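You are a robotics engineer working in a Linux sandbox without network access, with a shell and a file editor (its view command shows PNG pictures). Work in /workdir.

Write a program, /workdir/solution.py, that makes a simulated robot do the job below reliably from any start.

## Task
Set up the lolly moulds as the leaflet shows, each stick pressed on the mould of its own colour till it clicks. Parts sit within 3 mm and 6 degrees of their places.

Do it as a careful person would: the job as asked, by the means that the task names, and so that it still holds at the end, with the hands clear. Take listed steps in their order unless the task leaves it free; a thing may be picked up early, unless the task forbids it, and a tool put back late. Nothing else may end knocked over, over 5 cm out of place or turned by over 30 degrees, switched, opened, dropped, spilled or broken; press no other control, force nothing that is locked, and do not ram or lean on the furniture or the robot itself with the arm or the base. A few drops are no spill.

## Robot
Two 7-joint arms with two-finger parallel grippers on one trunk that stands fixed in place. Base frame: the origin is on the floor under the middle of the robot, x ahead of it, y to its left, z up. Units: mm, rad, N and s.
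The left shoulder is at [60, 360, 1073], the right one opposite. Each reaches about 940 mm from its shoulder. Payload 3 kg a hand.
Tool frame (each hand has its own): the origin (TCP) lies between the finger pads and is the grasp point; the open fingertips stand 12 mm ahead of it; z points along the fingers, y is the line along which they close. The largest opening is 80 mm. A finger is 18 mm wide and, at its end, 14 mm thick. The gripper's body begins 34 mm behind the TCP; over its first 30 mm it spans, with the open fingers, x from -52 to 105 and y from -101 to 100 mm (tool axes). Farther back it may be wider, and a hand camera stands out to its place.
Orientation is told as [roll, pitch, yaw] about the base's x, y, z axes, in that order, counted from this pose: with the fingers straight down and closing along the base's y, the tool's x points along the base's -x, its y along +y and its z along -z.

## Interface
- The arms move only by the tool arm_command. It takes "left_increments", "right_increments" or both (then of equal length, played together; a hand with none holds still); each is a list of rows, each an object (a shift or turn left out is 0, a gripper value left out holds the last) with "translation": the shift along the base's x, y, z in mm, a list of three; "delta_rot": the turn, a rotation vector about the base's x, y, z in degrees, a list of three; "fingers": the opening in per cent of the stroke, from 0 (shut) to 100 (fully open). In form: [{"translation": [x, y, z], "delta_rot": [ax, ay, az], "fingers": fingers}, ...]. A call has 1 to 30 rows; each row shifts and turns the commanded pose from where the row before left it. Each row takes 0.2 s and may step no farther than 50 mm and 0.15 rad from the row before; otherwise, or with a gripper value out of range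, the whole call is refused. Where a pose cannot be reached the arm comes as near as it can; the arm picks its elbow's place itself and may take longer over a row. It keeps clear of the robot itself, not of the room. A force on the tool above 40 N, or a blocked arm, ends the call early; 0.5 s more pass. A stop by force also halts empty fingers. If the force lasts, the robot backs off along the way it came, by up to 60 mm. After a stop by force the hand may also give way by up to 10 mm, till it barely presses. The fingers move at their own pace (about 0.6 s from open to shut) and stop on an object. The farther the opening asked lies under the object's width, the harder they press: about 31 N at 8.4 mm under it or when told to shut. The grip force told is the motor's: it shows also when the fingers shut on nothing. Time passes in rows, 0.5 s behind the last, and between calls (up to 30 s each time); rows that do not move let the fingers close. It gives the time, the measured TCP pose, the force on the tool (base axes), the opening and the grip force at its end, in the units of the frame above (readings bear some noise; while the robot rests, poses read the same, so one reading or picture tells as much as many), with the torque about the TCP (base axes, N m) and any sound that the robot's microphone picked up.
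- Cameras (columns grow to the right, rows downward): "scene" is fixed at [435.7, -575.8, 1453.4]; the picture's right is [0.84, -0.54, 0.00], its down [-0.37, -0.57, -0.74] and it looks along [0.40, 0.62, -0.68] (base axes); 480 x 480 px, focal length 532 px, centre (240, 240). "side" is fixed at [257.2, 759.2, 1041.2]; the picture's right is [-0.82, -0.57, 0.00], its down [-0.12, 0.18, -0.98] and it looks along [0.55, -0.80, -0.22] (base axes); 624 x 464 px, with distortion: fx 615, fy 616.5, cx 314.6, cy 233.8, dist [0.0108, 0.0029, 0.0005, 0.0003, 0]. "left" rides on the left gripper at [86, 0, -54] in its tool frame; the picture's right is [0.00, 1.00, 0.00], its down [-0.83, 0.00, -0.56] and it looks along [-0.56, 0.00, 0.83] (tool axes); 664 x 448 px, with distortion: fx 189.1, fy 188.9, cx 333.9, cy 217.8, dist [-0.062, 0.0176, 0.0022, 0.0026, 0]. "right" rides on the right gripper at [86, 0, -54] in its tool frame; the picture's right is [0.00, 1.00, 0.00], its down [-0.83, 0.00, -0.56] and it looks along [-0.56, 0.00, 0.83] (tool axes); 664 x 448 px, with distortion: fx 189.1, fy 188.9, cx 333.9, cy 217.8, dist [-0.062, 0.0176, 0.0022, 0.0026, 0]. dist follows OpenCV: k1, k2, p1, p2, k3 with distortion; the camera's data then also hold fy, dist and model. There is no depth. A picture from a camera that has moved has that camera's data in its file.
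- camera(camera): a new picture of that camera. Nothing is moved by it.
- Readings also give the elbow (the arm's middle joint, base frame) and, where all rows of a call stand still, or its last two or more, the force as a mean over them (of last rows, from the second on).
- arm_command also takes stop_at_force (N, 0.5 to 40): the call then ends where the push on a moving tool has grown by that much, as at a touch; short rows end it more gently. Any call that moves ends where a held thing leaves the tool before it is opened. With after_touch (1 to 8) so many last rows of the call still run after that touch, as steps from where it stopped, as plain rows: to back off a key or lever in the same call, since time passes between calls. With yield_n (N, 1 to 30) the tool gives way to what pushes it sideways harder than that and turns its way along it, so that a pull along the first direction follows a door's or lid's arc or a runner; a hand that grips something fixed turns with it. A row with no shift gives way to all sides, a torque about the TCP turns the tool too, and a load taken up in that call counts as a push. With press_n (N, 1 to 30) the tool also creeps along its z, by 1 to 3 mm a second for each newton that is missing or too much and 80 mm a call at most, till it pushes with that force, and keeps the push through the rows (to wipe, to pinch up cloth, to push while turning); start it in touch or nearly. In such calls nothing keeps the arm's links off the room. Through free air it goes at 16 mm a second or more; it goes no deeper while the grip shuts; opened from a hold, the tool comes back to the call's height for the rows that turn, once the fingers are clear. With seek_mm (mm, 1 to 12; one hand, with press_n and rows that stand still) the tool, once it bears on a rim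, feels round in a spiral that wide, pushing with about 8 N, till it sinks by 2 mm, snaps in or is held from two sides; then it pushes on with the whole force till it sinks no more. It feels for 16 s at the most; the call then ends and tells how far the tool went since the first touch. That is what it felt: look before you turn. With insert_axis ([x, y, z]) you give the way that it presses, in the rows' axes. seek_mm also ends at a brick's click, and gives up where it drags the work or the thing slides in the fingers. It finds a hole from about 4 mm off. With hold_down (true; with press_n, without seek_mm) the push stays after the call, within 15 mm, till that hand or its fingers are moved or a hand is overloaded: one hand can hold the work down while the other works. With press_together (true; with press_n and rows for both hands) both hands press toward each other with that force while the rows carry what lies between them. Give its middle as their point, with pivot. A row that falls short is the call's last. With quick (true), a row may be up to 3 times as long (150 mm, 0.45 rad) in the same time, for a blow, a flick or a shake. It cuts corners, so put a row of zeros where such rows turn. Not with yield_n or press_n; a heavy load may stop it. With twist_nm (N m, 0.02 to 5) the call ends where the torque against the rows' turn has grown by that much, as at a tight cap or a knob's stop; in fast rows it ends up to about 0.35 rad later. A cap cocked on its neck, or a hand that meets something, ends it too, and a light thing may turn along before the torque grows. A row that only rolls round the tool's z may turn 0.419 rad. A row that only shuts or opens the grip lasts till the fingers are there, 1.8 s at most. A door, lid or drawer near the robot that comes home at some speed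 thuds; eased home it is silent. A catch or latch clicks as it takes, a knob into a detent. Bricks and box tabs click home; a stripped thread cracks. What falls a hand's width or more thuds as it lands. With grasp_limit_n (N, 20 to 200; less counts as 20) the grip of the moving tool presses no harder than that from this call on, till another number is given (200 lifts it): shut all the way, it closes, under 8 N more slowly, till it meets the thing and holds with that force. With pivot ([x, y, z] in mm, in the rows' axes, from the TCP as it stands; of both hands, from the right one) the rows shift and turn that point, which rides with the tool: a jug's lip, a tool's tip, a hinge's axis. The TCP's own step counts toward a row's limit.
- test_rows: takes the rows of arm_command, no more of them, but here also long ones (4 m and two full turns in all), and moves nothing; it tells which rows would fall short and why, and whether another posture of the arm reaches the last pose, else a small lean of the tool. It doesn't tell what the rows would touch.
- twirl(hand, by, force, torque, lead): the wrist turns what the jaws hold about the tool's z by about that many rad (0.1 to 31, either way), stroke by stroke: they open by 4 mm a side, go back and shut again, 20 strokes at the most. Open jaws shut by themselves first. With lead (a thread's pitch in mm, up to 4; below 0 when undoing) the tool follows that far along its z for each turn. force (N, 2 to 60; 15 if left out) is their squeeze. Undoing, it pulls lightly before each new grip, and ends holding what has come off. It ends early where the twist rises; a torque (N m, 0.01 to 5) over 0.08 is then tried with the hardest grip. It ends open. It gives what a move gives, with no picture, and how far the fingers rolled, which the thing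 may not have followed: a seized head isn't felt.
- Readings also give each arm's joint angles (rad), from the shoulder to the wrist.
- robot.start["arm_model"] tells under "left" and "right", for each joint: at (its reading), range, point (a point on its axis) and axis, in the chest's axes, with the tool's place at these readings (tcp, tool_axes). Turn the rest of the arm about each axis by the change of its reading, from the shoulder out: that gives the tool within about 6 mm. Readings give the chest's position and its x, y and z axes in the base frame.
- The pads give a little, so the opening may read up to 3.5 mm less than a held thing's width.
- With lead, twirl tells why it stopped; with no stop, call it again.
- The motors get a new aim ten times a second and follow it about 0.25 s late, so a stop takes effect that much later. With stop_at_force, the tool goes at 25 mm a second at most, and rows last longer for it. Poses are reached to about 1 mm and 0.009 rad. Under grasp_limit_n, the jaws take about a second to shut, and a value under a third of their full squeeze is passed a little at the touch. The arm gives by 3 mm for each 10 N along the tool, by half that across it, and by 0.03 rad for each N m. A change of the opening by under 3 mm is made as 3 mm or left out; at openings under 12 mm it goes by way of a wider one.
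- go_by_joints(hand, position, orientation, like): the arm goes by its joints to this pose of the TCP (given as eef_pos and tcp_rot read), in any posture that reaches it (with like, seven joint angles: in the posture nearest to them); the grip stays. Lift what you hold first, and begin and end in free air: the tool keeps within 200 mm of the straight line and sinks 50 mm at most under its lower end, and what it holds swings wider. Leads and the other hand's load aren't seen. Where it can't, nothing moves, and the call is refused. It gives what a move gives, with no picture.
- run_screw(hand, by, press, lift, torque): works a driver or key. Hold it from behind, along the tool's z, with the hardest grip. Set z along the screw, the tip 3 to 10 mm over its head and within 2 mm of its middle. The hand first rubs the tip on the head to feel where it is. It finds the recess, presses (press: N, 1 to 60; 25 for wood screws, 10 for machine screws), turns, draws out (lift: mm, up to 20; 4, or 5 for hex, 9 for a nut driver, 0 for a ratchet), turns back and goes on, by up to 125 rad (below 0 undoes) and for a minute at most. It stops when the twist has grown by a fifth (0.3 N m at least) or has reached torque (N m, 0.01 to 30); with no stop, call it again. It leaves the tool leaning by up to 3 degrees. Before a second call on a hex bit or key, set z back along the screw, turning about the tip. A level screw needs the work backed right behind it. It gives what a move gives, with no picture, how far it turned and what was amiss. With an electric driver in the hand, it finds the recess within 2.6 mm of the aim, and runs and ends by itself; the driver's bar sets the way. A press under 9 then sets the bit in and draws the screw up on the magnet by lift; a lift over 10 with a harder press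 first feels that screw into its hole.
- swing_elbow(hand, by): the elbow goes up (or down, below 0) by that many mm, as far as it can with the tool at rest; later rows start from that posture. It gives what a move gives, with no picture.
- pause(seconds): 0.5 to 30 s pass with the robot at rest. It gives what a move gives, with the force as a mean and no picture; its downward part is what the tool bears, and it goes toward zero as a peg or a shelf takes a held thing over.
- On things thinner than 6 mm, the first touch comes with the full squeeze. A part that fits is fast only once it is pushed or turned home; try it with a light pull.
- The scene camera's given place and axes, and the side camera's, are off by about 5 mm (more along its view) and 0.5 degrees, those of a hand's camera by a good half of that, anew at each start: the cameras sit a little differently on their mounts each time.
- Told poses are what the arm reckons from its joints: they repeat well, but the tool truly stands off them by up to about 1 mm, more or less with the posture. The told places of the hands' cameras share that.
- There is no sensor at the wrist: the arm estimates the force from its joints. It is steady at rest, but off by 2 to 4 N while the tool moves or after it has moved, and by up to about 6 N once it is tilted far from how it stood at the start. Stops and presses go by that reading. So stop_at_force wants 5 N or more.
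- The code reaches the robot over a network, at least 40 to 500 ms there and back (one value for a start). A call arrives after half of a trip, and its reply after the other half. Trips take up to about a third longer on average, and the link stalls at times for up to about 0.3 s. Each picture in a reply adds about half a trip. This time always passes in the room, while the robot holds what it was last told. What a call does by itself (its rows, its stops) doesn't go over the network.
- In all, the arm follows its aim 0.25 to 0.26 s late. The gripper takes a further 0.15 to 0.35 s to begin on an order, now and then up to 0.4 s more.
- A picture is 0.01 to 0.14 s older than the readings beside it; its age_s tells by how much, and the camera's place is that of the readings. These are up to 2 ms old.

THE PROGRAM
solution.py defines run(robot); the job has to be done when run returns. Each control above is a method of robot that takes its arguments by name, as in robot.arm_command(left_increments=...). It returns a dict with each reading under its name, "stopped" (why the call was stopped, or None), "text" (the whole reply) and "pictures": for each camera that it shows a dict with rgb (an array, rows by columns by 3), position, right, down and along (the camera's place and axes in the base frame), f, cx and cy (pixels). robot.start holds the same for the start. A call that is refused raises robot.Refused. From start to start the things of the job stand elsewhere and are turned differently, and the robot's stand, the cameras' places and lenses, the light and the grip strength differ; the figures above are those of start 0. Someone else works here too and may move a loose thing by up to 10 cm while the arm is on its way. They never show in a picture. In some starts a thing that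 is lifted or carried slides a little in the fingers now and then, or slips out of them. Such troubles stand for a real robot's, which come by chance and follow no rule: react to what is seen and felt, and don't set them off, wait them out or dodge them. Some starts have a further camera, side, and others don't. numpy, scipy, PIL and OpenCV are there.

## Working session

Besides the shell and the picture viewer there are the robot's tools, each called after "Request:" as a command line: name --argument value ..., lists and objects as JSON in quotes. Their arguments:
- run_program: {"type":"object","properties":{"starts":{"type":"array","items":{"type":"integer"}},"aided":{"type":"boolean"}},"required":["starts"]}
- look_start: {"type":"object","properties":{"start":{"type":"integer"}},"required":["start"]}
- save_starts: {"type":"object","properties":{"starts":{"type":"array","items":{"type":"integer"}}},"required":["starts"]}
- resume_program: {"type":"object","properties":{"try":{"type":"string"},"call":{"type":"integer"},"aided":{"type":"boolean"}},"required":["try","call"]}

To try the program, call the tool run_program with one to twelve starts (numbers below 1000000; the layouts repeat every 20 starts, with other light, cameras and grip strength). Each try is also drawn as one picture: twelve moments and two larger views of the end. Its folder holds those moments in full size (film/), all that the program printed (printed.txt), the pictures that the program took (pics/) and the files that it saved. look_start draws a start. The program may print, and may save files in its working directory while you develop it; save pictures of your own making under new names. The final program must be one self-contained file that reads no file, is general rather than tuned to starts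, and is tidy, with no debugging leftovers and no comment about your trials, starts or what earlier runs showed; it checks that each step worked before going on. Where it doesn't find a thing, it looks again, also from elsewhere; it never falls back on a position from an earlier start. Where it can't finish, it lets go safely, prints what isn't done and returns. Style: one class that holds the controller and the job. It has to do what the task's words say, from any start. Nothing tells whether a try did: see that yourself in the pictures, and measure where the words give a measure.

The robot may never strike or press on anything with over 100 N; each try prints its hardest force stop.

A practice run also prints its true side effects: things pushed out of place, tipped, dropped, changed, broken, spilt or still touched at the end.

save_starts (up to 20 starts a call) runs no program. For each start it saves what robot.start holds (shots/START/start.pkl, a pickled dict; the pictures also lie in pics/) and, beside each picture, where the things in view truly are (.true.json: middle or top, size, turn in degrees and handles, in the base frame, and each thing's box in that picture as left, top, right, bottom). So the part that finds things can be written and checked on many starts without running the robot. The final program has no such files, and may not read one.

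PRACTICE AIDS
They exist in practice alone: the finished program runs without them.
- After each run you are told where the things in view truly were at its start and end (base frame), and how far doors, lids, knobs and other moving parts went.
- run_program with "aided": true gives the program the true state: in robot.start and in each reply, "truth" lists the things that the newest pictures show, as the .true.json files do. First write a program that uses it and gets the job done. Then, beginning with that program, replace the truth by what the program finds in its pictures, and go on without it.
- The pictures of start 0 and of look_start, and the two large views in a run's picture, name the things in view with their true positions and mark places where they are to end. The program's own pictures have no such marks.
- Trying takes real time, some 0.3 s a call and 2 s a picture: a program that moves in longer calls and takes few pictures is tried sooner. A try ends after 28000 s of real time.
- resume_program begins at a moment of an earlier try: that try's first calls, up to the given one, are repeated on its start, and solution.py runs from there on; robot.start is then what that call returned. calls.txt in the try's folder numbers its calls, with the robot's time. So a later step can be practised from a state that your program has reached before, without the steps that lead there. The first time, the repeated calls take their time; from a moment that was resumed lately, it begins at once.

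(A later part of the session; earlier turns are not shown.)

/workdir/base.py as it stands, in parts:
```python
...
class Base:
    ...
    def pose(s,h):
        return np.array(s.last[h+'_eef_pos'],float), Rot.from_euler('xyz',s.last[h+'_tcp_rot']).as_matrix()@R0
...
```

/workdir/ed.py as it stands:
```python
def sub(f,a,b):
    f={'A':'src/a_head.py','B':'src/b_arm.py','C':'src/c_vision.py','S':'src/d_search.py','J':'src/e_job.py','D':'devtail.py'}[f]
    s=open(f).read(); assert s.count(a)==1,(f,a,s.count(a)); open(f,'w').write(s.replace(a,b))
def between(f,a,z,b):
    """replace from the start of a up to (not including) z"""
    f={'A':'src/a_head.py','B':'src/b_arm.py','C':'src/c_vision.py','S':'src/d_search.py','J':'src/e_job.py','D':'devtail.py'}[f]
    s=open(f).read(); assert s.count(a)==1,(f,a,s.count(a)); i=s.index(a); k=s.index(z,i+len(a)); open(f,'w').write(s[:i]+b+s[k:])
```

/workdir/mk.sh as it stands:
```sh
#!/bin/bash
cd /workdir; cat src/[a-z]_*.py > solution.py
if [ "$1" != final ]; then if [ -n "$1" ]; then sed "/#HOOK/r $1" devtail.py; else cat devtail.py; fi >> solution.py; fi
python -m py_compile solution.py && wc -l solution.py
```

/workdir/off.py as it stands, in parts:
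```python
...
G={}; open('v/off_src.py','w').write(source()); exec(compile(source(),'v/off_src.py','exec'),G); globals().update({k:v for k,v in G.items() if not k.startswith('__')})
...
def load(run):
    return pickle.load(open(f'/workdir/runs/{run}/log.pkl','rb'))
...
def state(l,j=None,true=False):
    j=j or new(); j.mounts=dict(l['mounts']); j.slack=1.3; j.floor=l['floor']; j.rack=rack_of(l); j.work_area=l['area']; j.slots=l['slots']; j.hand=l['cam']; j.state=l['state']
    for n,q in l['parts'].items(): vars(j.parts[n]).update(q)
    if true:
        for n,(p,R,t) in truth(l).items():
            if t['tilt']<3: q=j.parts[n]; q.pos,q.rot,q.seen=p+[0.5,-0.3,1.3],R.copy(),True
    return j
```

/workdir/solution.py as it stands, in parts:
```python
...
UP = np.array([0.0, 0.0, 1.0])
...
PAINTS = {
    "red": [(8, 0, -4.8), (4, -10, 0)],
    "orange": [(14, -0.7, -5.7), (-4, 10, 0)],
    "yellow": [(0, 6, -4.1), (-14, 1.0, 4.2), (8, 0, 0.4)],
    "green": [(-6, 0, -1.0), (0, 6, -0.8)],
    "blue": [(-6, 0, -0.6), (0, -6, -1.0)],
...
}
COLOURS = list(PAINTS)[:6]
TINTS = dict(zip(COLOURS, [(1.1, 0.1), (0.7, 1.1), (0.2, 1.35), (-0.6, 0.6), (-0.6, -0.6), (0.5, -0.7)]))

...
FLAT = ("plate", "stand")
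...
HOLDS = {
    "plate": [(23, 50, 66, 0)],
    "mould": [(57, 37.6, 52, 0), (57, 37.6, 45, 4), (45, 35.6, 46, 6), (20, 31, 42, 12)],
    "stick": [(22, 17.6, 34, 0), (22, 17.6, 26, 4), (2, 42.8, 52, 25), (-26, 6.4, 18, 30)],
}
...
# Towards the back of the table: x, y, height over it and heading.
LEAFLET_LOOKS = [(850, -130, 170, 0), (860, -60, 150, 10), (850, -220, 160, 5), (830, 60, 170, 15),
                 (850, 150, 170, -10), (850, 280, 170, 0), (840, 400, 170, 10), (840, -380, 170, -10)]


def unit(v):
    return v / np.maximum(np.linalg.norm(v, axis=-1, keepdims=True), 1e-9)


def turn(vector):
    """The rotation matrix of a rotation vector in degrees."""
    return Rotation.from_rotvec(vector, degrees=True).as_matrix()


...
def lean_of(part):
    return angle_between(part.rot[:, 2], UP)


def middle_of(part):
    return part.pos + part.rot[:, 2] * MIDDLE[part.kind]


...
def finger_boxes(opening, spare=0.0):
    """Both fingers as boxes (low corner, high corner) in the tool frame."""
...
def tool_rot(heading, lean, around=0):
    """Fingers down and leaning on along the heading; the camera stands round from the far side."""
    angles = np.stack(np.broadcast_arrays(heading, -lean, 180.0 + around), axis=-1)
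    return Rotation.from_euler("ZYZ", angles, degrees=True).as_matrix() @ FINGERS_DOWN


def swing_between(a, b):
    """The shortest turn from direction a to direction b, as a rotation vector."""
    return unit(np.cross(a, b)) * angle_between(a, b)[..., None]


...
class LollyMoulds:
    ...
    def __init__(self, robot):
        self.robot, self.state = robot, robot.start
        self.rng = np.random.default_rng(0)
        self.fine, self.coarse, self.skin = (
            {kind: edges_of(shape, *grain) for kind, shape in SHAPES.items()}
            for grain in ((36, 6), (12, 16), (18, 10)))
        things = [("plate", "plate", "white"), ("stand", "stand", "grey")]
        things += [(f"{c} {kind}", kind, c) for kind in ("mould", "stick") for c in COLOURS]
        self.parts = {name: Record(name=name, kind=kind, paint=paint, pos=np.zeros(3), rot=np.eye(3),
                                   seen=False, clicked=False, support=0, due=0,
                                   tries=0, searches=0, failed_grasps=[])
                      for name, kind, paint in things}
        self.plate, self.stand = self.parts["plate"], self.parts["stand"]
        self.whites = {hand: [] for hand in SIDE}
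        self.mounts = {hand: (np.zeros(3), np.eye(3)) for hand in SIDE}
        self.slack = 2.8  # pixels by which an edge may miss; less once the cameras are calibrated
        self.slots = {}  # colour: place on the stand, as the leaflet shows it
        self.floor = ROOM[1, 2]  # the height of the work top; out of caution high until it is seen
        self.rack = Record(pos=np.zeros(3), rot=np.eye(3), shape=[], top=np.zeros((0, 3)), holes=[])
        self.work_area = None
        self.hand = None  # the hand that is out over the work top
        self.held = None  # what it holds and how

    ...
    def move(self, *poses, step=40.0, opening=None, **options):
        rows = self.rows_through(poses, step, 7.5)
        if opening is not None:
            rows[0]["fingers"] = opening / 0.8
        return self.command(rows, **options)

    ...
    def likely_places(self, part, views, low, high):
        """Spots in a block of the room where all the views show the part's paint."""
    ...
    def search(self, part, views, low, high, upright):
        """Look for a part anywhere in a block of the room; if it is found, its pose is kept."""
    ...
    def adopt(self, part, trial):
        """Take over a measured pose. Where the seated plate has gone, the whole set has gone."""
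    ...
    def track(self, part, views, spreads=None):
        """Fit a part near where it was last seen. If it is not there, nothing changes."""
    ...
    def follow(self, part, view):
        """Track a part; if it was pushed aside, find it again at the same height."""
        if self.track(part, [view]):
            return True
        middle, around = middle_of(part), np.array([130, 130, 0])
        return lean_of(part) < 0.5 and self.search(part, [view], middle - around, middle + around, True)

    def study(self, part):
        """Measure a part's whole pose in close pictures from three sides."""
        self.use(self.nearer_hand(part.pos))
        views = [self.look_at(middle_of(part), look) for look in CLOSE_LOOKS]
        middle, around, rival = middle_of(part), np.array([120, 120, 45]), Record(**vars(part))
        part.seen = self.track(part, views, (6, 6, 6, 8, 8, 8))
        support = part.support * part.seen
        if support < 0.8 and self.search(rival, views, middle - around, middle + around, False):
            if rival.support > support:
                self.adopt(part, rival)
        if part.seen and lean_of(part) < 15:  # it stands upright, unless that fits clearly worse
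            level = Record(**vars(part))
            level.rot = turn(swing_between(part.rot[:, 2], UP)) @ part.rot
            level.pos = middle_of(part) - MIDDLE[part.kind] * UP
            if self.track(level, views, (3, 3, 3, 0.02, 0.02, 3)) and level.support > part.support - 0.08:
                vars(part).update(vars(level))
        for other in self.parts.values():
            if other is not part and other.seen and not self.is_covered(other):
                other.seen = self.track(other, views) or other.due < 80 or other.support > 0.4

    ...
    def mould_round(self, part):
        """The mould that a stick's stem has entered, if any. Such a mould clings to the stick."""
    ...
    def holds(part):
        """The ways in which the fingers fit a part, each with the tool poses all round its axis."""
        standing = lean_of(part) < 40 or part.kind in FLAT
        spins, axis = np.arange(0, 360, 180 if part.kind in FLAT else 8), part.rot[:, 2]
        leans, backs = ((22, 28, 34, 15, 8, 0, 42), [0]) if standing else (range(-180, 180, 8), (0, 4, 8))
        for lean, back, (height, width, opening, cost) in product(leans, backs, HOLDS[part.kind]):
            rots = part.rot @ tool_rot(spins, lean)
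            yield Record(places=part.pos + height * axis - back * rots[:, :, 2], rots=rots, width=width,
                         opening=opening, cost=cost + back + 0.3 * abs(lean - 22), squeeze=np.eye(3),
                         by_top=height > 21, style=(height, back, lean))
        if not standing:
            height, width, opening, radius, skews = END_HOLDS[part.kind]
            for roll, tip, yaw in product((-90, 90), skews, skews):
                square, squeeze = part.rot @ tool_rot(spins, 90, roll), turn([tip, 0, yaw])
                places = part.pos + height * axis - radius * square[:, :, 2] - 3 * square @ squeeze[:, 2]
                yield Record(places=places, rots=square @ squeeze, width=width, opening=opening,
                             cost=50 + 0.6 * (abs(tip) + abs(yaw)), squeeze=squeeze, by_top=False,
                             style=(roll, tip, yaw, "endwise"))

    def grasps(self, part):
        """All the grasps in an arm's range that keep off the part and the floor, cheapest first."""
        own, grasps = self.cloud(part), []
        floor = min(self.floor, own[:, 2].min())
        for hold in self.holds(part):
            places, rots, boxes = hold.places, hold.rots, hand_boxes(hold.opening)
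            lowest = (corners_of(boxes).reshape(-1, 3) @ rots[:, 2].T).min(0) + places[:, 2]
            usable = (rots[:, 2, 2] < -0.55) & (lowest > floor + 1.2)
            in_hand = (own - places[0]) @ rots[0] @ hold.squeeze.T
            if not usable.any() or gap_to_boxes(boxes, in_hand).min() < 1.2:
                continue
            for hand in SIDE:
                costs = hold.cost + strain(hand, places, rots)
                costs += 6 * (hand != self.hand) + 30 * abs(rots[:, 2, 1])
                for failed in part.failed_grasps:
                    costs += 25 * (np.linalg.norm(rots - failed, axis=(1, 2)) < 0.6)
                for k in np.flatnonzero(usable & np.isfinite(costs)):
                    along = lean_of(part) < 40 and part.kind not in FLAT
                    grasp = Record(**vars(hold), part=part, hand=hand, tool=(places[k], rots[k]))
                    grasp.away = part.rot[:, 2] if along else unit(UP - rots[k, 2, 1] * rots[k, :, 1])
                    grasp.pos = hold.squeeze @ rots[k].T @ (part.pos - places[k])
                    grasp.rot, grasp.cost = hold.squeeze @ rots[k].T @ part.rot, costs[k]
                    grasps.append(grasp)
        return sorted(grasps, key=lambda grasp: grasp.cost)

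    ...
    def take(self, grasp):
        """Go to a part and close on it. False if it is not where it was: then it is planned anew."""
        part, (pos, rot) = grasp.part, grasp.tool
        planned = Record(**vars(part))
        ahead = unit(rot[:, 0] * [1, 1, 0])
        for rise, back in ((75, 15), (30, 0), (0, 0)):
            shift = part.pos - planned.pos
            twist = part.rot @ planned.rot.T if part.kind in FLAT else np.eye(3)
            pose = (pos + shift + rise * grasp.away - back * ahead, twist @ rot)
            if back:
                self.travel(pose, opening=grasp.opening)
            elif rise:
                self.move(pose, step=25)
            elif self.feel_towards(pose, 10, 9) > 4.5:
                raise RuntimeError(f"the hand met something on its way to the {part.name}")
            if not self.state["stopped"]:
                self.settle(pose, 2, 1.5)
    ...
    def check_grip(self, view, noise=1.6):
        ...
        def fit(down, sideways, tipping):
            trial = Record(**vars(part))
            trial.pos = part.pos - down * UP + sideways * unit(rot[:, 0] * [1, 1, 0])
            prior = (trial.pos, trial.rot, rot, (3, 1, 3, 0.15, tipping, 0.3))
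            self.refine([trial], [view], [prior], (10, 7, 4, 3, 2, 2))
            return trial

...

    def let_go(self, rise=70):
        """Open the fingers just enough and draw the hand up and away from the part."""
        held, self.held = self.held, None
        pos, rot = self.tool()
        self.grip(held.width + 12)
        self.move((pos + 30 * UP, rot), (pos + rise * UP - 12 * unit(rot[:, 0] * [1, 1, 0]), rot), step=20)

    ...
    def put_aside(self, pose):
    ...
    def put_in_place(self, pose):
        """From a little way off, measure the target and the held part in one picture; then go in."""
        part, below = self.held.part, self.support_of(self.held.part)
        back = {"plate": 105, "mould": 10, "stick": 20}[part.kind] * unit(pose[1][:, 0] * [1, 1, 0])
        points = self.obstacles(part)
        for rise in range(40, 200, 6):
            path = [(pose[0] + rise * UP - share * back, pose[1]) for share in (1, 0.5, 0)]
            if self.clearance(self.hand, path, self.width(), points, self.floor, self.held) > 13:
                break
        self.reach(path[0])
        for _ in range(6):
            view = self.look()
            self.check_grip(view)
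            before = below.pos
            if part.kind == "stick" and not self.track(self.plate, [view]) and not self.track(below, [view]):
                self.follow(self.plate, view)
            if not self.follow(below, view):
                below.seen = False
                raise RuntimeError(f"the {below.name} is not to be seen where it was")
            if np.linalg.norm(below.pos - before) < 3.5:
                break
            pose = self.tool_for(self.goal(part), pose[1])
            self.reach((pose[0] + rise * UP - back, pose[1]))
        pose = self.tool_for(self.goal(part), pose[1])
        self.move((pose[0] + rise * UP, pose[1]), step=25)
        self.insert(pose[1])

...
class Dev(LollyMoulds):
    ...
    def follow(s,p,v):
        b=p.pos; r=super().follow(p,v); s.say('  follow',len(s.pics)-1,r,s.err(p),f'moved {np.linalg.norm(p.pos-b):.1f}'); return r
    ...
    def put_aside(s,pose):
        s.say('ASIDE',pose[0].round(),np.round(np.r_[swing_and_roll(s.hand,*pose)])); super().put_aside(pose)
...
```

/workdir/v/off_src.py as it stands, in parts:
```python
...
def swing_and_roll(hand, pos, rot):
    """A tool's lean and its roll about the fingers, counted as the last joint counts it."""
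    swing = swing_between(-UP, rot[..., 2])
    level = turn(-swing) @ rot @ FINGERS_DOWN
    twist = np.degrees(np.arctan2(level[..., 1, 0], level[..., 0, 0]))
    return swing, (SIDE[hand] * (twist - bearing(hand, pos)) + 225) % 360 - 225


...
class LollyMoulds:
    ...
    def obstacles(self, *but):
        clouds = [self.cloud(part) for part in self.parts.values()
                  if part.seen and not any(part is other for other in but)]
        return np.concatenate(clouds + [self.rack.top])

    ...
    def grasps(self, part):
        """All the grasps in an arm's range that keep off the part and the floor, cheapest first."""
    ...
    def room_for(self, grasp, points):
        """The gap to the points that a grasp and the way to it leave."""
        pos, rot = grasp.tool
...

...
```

Request:
resume_program --try "016_start10" --call 630 --aided true

```text
start 10: the program ran to its end; ended at 1200 s after 56 calls; force stops 0; side effects: none; picture: runs/019_start10/film.png
truly, at the start (base frame, mm): holed lolly plate middle [685.0, 313.0, 744.0], turned -90.0 degrees; red lolly mould middle [867.0, 363.0, 763.0], turned -90.0 degrees; yellow lolly mould middle [867.0, 223.0, 763.0], turned -90.0 degrees; green lolly mould middle [797.0, 363.0, 763.0], turned -90.0 degrees; blue lolly mould middle [867.0, 293.0, 763.0], turned -90.0 degrees; orange lolly mould middle [797.0, 293.0, 763.0], turned -90.0 degrees; purple lolly mould middle [797.0, 223.0, 763.0], turned -90.0 degrees; red lolly stick middle [796.0, -247.0, 775.0], turned -90.0 degrees; yellow lolly stick middle [714.0, -319.0, 775.0], turned -90.0 degrees; green lolly stick middle [796.0, -319.0, 775.0], turned -90.0 degrees; blue lolly stick middle [714.0, -175.0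, 775.0], turned -90.0 degrees; orange lolly stick middle [796.0, -175.0, 775.0], turned -90.0 degrees; purple lolly stick middle [714.0, -247.0, 775.0], turned -90.0 degrees; lolly board middle [755.0, 43.0, 750.0], turned -90.0 degrees; lolly stand middle [777.0, 33.0, 755.0], turned -90.0 degrees
truly, at the end (base frame, mm): holed lolly plate middle [785.0, 31.0, 780.0], turned -90.0 degrees; red lolly mould middle [749.0, 94.0, 771.0], turned -136.0 degrees; yellow lolly mould middle [750.0, 31.0, 771.0], turned 140.0 degrees; green lolly mould middle [750.0, -32.0, 771.0], turned -89.0 degrees; blue lolly mould middle [822.0, 94.0, 771.0], turned -97.0 degrees; orange lolly mould middle [821.0, 31.0, 771.0], turned 57.0 degrees; purple lolly mould middle [822.0, -32.0, 771.0], turned -151.0 degrees; red lolly stick middle [749.0, 94.0, 800.0], turned -151.0 degrees; yellow lolly stick middle [750.0, 31.0, 800.0], turned -62.0 degrees; green lolly stick middle [750.0, -32.0, 801.0], turned 140.0 degrees; blue lolly stick middle [822.0, 94.0, 800.0], turned -69.0 degrees; orange lolly stick middle [821.0, 31.0, 800.0], turned -75.0 degrees; purple lolly stick middle [822.0, -32.0, 800.0], turned 126.0 degrees
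Done: the plate, six moulds and six sticks are in place.
```

```bash
cd /workdir; cut -c1-170 runs/019_start10/log.txt
```

```text
[1094] PLAN red stick [ 798. -176.  779.] lean 66 goal right [22, 8, -60] open 34 roll -120 tilt 6 6.2s
[1104]   follow 0 True red stick [ 0.   0.2 -0.2] lean 65.5/66 s1.00/57 moved 0.4
[1106]   follow 1 True red stick [-0.1  0.5 -0.2] lean 65.4/66 s1.00/43 moved 0.3
[1108]   follow 2 True red stick [-0.3  0.2 -0.2] lean 65.8/66 s0.97/38 moved 0.4
[1113] UNHOOK [ 790. -170.  811.] lean 36 [5.3, -1.1, -7.7]
[1116]   grip 3 red stick [0.4 0.9 1.1] lean 36.3/32 s0.97/38 True chg 4.2 0.76/70 [18.6 -0.4 23. ] 60.2 w16.3
[1116] ASIDE [744.  88. 852.] [ 56. -23.   0. -35.]
[1122]   grip 4 red stick [0.6 1.4 1. ] lean 5.0/4 s0.97/38 True chg 1.8 1.00/17 [19.   0.2 24.7] 55.5 w16.2
[1136] park right 6.2s [-0.438, 0.234, 0.4, 2.061, -0.124, 0.609, -3.108] clock: 1136.1 left_eef_pos: [690.0, 390.
[1148]   study 7 True red stick [ 0.1 -2.3  0.2] lean 0.0/2 s0.98/105 lost: []
[1148] PLAN red stick [749.  93. 824.] lean 0 goal left [22, 0, 22] open 34 roll -175 tilt 22 1.2s
[1160]   follow 8 True red stick [0.1 0.7 0.2] lean 0.0/2 s1.00/28 moved 2.9
[1162]   follow 9 True red stick [0.1 0.5 0.2] lean 0.0/2 s0.92/37 moved 0.4
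[1164]   follow 10 True red stick [0.2 1.  0.2] lean 0.0/2 s0.85/27 moved 0.5
[1169]   grip 11 red stick [-0.1  0.7 -0.7] lean 0.1/1 s0.85/27 False chg 0.3 1.00/23 [-7.8  0.1 19.9] 22.1 w17.4
[1174]    cmd snap None [749.   94.5 825.5] [1.0, -0.5, 7.9]
[1175]   press (True, np.True_) [ 0.1 -0.6  0.5] [-0.1, -0.3, 0.6]
[1179]   seat 12 True red stick [-0.4 -0.1 -0.5] lean 0.0/0 s1.00/29 off [-0.5 -0.4  0. ]
[1191]   seat 15 True plate [0.4 0.1 0.8] lean 0.0/0 yaw 0.3 s0.93/325 off [0. 0. 0.]
[1191]   seat 15 True purple stick [-0.3  0.2 -0.2] lean 0.0/0 s1.00/103 off [-0.  -0.1  0. ]
[1191]   seat 15 True orange stick [ 0.1 -0.  -0.2] lean 0.0/0 s1.00/106 off [-0.3 -0.3  0. ]
[1191]   seat 15 True blue stick [ 0.2 -0.4 -0.2] lean 0.0/0 s1.00/115 off [ 1.1 -0.7  0. ]
[1191]   seat 15 True green stick [-0.5  0.1 -1.2] lean 0.0/0 s1.00/116 off [-0.2  0.2  0. ]
[1191]   seat 15 True yellow stick [-0.1 -0.4 -0.2] lean 0.0/0 s1.00/111 off [ 0.5 -0.3  0. ]
[1191]   seat 15 True red stick [-0.3 -0.3 -0.2] lean 0.0/0 s1.00/108 off [-0.4 -0.3  0. ]
[1191] SAFE NoneType: None
[1200] park left 6.7s [-0.813, 0.302, 0.792, 2.059, -0.33, 0.623, -2.969] clock: 1199.9 left_eef_pos: [690.8, 388.
[1200] real 138 pics 16
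```

```bash
cd /workdir && cat t15.py; cat > t18.py <<'E'
from off import *
import off
L=load('016_start11'); l=L[170]
j=state(l); q=j.parts['orange stick']; print(q.pos,q.rot[:,2]); j.parts['blue stick'].seen=False
j.use=lambda h:None; j.can_reach=lambda *a:True
for arm in (708,714,720):
    G['ARM_LENGTH']=arm
    gs=j.grasps(q); pts=j.obstacles(q); gaps=[j.room_for(g,pts) for g in gs]
    o=np.argsort(gaps)[::-1][:4]
    print(arm,len(gs),[(gs[k].hand,gs[k].style,round(gaps[k],1),round(float(np.linalg.norm(swing_and_roll(gs[k].hand,*gs[k].tool)[0])))) for k in o])
E
python t18.py
```

```text
"""coverage of grasp planning for fallen parts"""
from off import *
import sys
rng=np.random.default_rng(int(sys.argv[2]))
l=pickle.load(open('v/s6.pkl','rb'))[154]
slots=l['slots']; homes={n:q['home'] for n,q in l['parts'].items()}
def scene(k):
    j=state(l); j.hand='left'; j.can_reach=lambda *a:True; j.use=lambda h:None
    j.stand.pos=np.array([785,33,730.]); j.stand.rot=np.eye(3); j.plate.pos=j.stand.pos+36*UP; j.plate.rot=np.eye(3)
    for i,p in enumerate(j.steps()):
        p.seen=True; p.failed_grasps=[]; p.tries=0; p.clicked=i<k and p.kind=='stick'
        if i: p.rot=np.eye(3); p.pos=j.goal(p)[0] if i<k else homes[p.name].copy()
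    return j
def inside(j,p):
    c=j.fine[p.kind].place@p.rot.T+p.pos
    for o in j.parts.values():
        if o is not p and depth_in(without_holes(o.kind) if o.kind!='plate' else [('box',0,0,-36,5,67,112),('box',0,0,5,28,7,25)],(c-o.pos)@o.rot).max()>-0.5: return True
    lo,hi=j.rack.min(0),j.rack.max(0)
    return ((c[:,:2]>lo[:2]).all(1)&(c[:,:2]<hi[:2]).all(1)&(c[:,2]<hi[2]-.5)).any()
res=[]
kind=sys.argv[1]
for n in range(int(sys.argv[3])):
    k=rng.integers(1,7)+(6 if kind=='stick' else 0); j=scene(k); p=j.steps()[k]; g=j.goal(p)[0]
    while True:
        s=rng.uniform(0,1)**2; xy=p.home[:2]*(1-s)+g[:2]*s+rng.normal(size=2)*25
        if len(sys.argv)>4: xy=rng.uniform(*eval(sys.argv[4]))
        p.rot=turn(UP*rng.uniform(0,360))@turn([0,85 if kind=='mould' else 115,0])
        ok=False
        lo,hi=j.rack.min(0),j.rack.max(0)
        z=hi[2] if (xy>lo[:2]).all() and (xy<hi[:2]).all() else 771 if (abs(xy-[785,33])<[67,112]).all() else 730
        p.pos=np.r_[xy,z]-MIDDLE[kind]*p.rot[:,2]*[1,1,0]-UP*(j.fine[kind].place@p.rot[2]).min()
        if not inside(j,p): break
    t=time.time(); gr=j.plan_grasp(p,PURPOSES); t1=time.time()-t
    w=None if gr else [q.name for q in j.in_the_way(p)]
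    print(k,xy.round(),round(z),gr and [x if isinstance(x,str) else int(x) for x in gr.style],gr and round(j.room_for(gr,j.obstacles(p)),1),w,f'{t1:.0f}s {time.time()-t-t1:.0f}s',flush=True)
    if not gr and not w:
        gs=j.grasps(p); pts=j.obstacles(p); gaps=np.array([j.room_for(g,pts) for g in gs])
        print('     heading',np.degrees(np.arctan2(p.rot[1,2],p.rot[0,2])).round(),'n',len(gs),'endwise',sum(len(g.style)==4 for g in gs),'best',gaps.max().round(1),gs[gaps.argmax()].style,gs[gaps.argmax()].tool[1][:,2].round(2))
        g=gs[gaps.argmax()]; loc=(pts-g.tool[0])@g.tool[1]; d=gap_to_boxes(hand_boxes(g.opening),loc); print('     at',pts[d.argmin()].round(),loc[d.argmin()].round(),d.min().round(1))
[863.80399421 -96.41409218 751.58379956] [ 0.85965848  0.25498239 -0.44268643]
708 283 [('right', (-26, 8, 148), np.float64(-7.9), 33), ('right', (-26, 8, -148), np.float64(-8.7), 33), ('right', (-26, 8, 132), np.float64(-8.9), 18), ('right', (-26, 4, -140), np.float64(-9.1), 26)]
714 303 [('right', (-26, 8, 148), np.float64(-7.9), 33), ('right', (-26, 8, 124), np.float64(-8.6), 18), ('right', (-26, 8, -148), np.float64(-8.7), 33), ('right', (-26, 8, 132), np.float64(-8.9), 18)]
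720 362 [('right', (-26, 8, 148), np.float64(-7.9), 33), ('right', (-26, 8, 124), np.float64(-8.6), 18), ('right', (-26, 8, -148), np.float64(-8.7), 33), ('right', (-26, 8, 132), np.float64(-8.9), 18)]
```

```bash
cd /workdir && awk 'length>100{print FILENAME":"FNR": "$0}' src/*.py
```

```text
src/a_head.py:20: EASY_POSTURE = [-0.6, 0.3, 0.55, 2.05, -0.3, 0.6, -2.9]  # joints there, in rad, far from their limits
src/a_head.py:35: TINTS = dict(zip(COLOURS, [(1.1, 0.1), (0.7, 1.1), (0.2, 1.35), (-0.6, 0.6), (-0.6, -0.6), (0.5, -0.7)]))
src/a_head.py:43:     "stick": [("cone", 0, 0, 0, 4, 21.4, 21.4), ("cone", 0, 0, 4, 28, 9, 9), ("cone", 0, 0, 28, 32, 9, 7.8),
src/a_head.py:66: END_HOLDS = {"mould": (33, 66, 80, 8, (0, -10, 10)), "stick": (0, 6.5, 28, 21.4, (0, -20, 20, -36, 36))}
src/a_head.py:81:                  (850, 150, 170, -10), (850, 280, 170, 0), (840, 400, 170, 10), (840, -380, 170, -10)]
src/b_arm.py:13:         self.parts = {name: Record(name=name, kind=kind, paint=paint, pos=np.zeros(3), rot=np.eye(3),
src/b_arm.py:98:             return "fall short" not in self.robot.test_rows(**{f"{self.hand}_increments": rows})["text"]
src/c_vision.py:29:                       fingers=finger_boxes(opening), rgb=cv2.GaussianBlur(rgb, (0, 0), 0.6), bright=log.max(2),
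src/c_vision.py:202:                 self.mounts[mount] = (turn(step[-3:]) @ shift + step[-6:-3], turn(step[-3:]) @ twist)
src/d_search.py:74:                   for place, yaw in self.likely_places(part, views, low, high) for attitude in attitudes]
src/d_search.py:127:         return lean_of(part) < 0.5 and self.search(part, [view], middle - around, middle + around, True)
src/d_search.py:143:             if self.track(level, views, (3, 3, 3, 0.02, 0.02, 3)) and level.support > part.support - 0.08:
src/d_search.py:169:             return any(self.mould_round(self.parts[f"{colour} stick"]) is part for colour in COLOURS)
src/d_search.py:181:             if self.search(part, views, np.maximum(low, spot - near), np.minimum(high, spot + near), False):
src/d_search.py:250:         """Note the work top's height, the rack round the sticks and the area that things stand on."""
src/d_search.py:265:         """The leaflet's plan from above: six dots of six colours in two rows, a red bar in front."""
src/d_search.py:275:         lattice = np.array([(1, column, row) for row in (0, 1) for column in (2, 1, 0)], dtype=float)
src/e_job.py:106:         leans, backs = ((22, 28, 34, 15, 8, 0, 42), [0]) if standing else (range(-180, 180, 8), (0, 4, 8))
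src/e_job.py:109:             yield Record(places=part.pos + height * axis - back * rots[:, :, 2], rots=rots, width=width,
src/e_job.py:110:                          opening=opening, cost=cost + back + 0.3 * abs(lean - 22), squeeze=np.eye(3),
src/e_job.py:116:                 places = part.pos + height * axis - radius * square[:, :, 2] - 3 * square @ squeeze[:, 2]
src/e_job.py:140:                     grasp.away = part.rot[:, 2] if along else unit(UP - rots[k, 2, 1] * rots[k, :, 1])
src/e_job.py:204:         """Go to a part and close on it. False if it is not where it was: then it is planned anew."""
src/e_job.py:240:         grasp.pos = np.where([1, 0, 1], into_hand @ (part.pos - pos), grasp.pos)  # the fingers centre it
src/e_job.py:277:         """The tool pose that brings the held part to a pose, turned as much like a given one as can be."""
src/e_job.py:293:         self.move((pos + 30 * UP, rot), (pos + rise * UP - 12 * unit(rot[:, 0] * [1, 1, 0]), rot), step=20)
src/e_job.py:328:                     return self.put_in_place(plan[1]) if purpose == "goal" else self.put_aside(plan[1])
src/e_job.py:345:         """From a little way off, measure the target and the held part in one picture; then go in."""
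src/e_job.py:358:             if part.kind == "stick" and not self.track(self.plate, [view]) and not self.track(below, [view]):
src/e_job.py:408:         while free and not self.state.get("heard") and self.state[force][2] - idle < 28 and depth < 28:
```

```bash
cd /workdir && cat > e8.py <<'E'
from ed import *
sub('A','EASY_POSTURE = [-0.6, 0.3, 0.55, 2.05, -0.3, 0.6, -2.9]  # joints there, in rad, far from their limits','EASY_POSTURE = [-0.6, 0.3, 0.55, 2.05, -0.3, 0.6, -2.9]  # joint angles there, in rad')
sub('A','TINTS = dict(zip(COLOURS, [(1.1, 0.1), (0.7, 1.1), (0.2, 1.35), (-0.6, 0.6), (-0.6, -0.6), (0.5, -0.7)]))','''TINTS = {"red": (1.1, 0.1), "orange": (0.7, 1.1), "yellow": (0.2, 1.35),
         "green": (-0.6, 0.6), "blue": (-0.6, -0.6), "purple": (0.5, -0.7)}''')
sub('A','COLOURS = list(PAINTS)[:6]\n','')
sub('A','''"purple": (0.5, -0.7)}''','''"purple": (0.5, -0.7)}
COLOURS = list(TINTS)''')
sub('A','''("cone", 0, 0, 4, 28, 9, 9), ("cone", 0, 0, 28, 32, 9, 7.8),
              ("cone", 0, 0, -5, 0, 14.5, 14.5), ("cone", 0, 0, -42, -5, 3.2, 3.2)],''','''("cone", 0, 0, 4, 28, 9, 9),
              ("cone", 0, 0, 28, 32, 9, 7.8), ("cone", 0, 0, -5, 0, 14.5, 14.5),
              ("cone", 0, 0, -42, -5, 3.2, 3.2)],''')
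sub('A','''END_HOLDS = {"mould": (33, 66, 80, 8, (0, -10, 10)), "stick": (0, 6.5, 28, 21.4, (0, -20, 20, -36, 36))}''','''END_HOLDS = {
    "mould": (33, 66, 80, 8, (0, -10, 10)),
    "stick": (0, 6.5, 28, 21.4, (0, -20, 20, -36, 36)),
}''')
sub('A','''(850, -220, 160, 5), (830, 60, 170, 15),
                 (850, 150, 170, -10), (850, 280, 170, 0), (840, 400, 170, 10), (840, -380, 170, -10)]''','''(850, -220, 160, 5),
                 (830, 60, 170, 15), (850, 150, 170, -10), (850, 280, 170, 0),
                 (840, 400, 170, 10), (840, -380, 170, -10)]''')
between('B','        self.parts = {name: Record(','        self.plate, self.stand =','''        self.parts = {name: Record(name=name, kind=kind, paint=paint, pos=np.zeros(3),
                                   rot=np.eye(3), seen=False, clicked=False, support=0, due=0,
                                   tries=0, searches=0, failed_grasps=[])
                      for name, kind, paint in things}
''')
sub('B','''            return "fall short" not in self.robot.test_rows(**{f"{self.hand}_increments": rows})["text"]
        except self.robot.Refused:
            return False
''','''            reply = self.robot.test_rows(**{f"{self.hand}_increments": rows})
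        except self.robot.Refused:
            return False
        return "fall short" not in reply["text"]
''')
sub('C','''                      fingers=finger_boxes(opening), rgb=cv2.GaussianBlur(rgb, (0, 0), 0.6), bright=log.max(2),
                      chroma=-np.diff(log, axis=2))''','''                      fingers=finger_boxes(opening), rgb=cv2.GaussianBlur(rgb, (0, 0), 0.6),
                      bright=log.max(2), chroma=-np.diff(log, axis=2))''')
sub('C','''                self.mounts[mount] = (turn(step[-3:]) @ shift + step[-6:-3], turn(step[-3:]) @ twist)''','''                more = turn(step[-3:])
                self.mounts[mount] = (more @ shift + step[-6:-3], more @ twist)''')
sub('S','''                  for place, yaw in self.likely_places(part, views, low, high) for attitude in attitudes]''','''                  for place, yaw in self.likely_places(part, views, low, high)
                  for attitude in attitudes]''')
sub('S','''        middle, around = middle_of(part), np.array([130, 130, 0])
        return lean_of(part) < 0.5 and self.search(part, [view], middle - around, middle + around, True)''','''        low, high = middle_of(part) + np.outer((-1, 1), (130, 130, 0))
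        return lean_of(part) < 0.5 and self.search(part, [view], low, high, True)''')
sub('S','''        middle, around, rival = middle_of(part), np.array([120, 120, 45]), Record(**vars(part))
''','''        low, high = middle_of(part) + np.outer((-1, 1), (120, 120, 45))
        rival = Record(**vars(part))
''')
sub('S','''self.search(rival, views, middle - around, middle + around, False):
            if rival.support > support:
                self.adopt(part, rival)''','''self.search(rival, views, low, high, False):
            if rival.support > support:
                self.adopt(part, rival)''')
sub('S','''            if self.track(level, views, (3, 3, 3, 0.02, 0.02, 3)) and level.support > part.support - 0.08:
''','''            fits = self.track(level, views, (3, 3, 3, 0.02, 0.02, 3))
            if fits and level.support > part.support - 0.08:
''')
sub('S','''            return any(self.mould_round(self.parts[f"{colour} stick"]) is part for colour in COLOURS)''','''            return any(self.mould_round(other) is part for other in self.parts.values())''')
sub('S','''            if self.search(part, views, np.maximum(low, spot - near), np.minimum(high, spot + near), False):''','''            block = np.maximum(low, spot - near), np.minimum(high, spot + near)
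            if self.search(part, views, *block, False):''')
sub('S','''"""Note the work top's height, the rack round the sticks and the area that things stand on."""''','''"""Note the work top's height, the rack round the sticks and the area things stand on."""''')
sub('S','''"""The leaflet's plan from above: six dots of six colours in two rows, a red bar in front."""''','''"""The leaflet's plan from above: dots of six colours in two rows, a red bar in front."""''')
sub('S','''for column in (2, 1, 0)], dtype=float)''','''for column in (2.0, 1.0, 0.0)])''')
between('J','''        leans, backs = ((22''','''        if not standing:''','''        leans = (22, 28, 34, 15, 8, 0, 42) if standing else range(-180, 180, 8)
        backs = (0,) if standing else (0, 4, 8)  # how far the fingers stay short of the axis
        for lean, back, (height, width, opening, cost) in product(leans, backs, HOLDS[part.kind]):
            rots = part.rot @ tool_rot(spins, lean)
            yield Record(places=part.pos + height * axis - back * rots[:, :, 2], rots=rots,
                         width=width, opening=opening, cost=cost + back + 0.3 * abs(lean - 22),
                         squeeze=np.eye(3), by_top=height > 21, style=(height, back, lean))
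''')
sub('J','''                places = part.pos + height * axis - radius * square[:, :, 2] - 3 * square @ squeeze[:, 2]
                yield Record(places=places, rots=square @ squeeze, width''','''                rots = square @ squeeze
                places = part.pos + height * axis - radius * square[:, :, 2] - 3 * rots[:, :, 2]
                yield Record(places=places, rots=rots, width''')
sub('J','''                    along = lean_of(part) < 40 and part.kind not in FLAT
''','')
sub('J','''                    grasp.away = part.rot[:, 2] if along else unit(UP - rots[k, 2, 1] * rots[k, :, 1])
''','''                    between_fingers = unit(UP - rots[k, 2, 1] * rots[k, :, 1])
                    grasp.away = part.rot[:, 2] if along_axis else between_fingers
''')
sub('J','''        floor = min(self.floor, own[:, 2].min())
''','''        floor = min(self.floor, own[:, 2].min())
        along_axis = lean_of(part) < 40 and part.kind not in FLAT
''')
sub('J','''"""Go to a part and close on it. False if it is not where it was: then it is planned anew."""''','''"""Go to a part and close on it. False if it is no longer where it was."""''')
sub('J','''        grasp.pos = np.where([1, 0, 1], into_hand @ (part.pos - pos), grasp.pos)  # the fingers centre it
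''','''        grasp.pos[::2] = into_hand[::2] @ (part.pos - pos)  # across them, the fingers centre it
''')
sub('J','''"""The tool pose that brings the held part to a pose, turned as much like a given one as can be."""''','''"""The tool pose that brings the held part to a pose, turned much like the given one."""''')
sub('J','''    def let_go(self, rise=70):''','''    def let_go(self):''')
sub('J','''        self.move((pos + 30 * UP, rot), (pos + rise * UP - 12 * unit(rot[:, 0] * [1, 1, 0]), rot), step=20)''','''        self.move((pos + 30 * UP, rot), (pos + 70 * UP - 12 * camera_side(rot), rot), step=20)''')
sub('J','''                    return self.put_in_place(plan[1]) if purpose == "goal" else self.put_aside(plan[1])''','''                    put = self.put_in_place if purpose == "goal" else self.put_aside
                    return put(plan[1])''')
sub('J','''"""From a little way off, measure the target and the held part in one picture; then go in."""''','''"""From a little way off, measure the target and the held part in one picture; go in."""''')
sub('J','''            if part.kind == "stick" and not self.track(self.plate, [view]) and not self.track(below, [view]):
                self.follow(self.plate, view)''','''            if part.kind == "stick" and not any(self.track(p, [view]) for p in (self.plate, below)):
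                self.follow(self.plate, view)''')
sub('J','''        while free and not self.state.get("heard") and self.state[force][2] - idle < 28 and depth < 28:
''','''        while free and depth < 28:
            if self.state.get("heard") or self.state[force][2] - idle > 28:
                break
''')
sub('J','''        ahead = unit(rot[:, 0] * [1, 1, 0])
''','')
sub('J','- back * ahead, twist','- back * camera_side(rot), twist')
sub('J','sideways * unit(rot[:, 0] * [1, 1, 0])','sideways * camera_side(rot)')
sub('J','* unit(pose[1][:, 0] * [1, 1, 0])','* camera_side(pose[1])')
sub('A','''def swing_between(a, b):''','''def camera_side(rot):
    """The level direction from a tool's fingers to its camera."""
    return unit(rot[:, 0] * [1, 1, 0])


def swing_between(a, b):''')
E
python e8.py && awk 'length>100{print FILENAME":"FNR": "$0}' src/*.py; ./mk.sh; python -m pyflakes solution.py 2>&1 | head
```

```text
1535 solution.py
python3.13: No module named pyflakes
```

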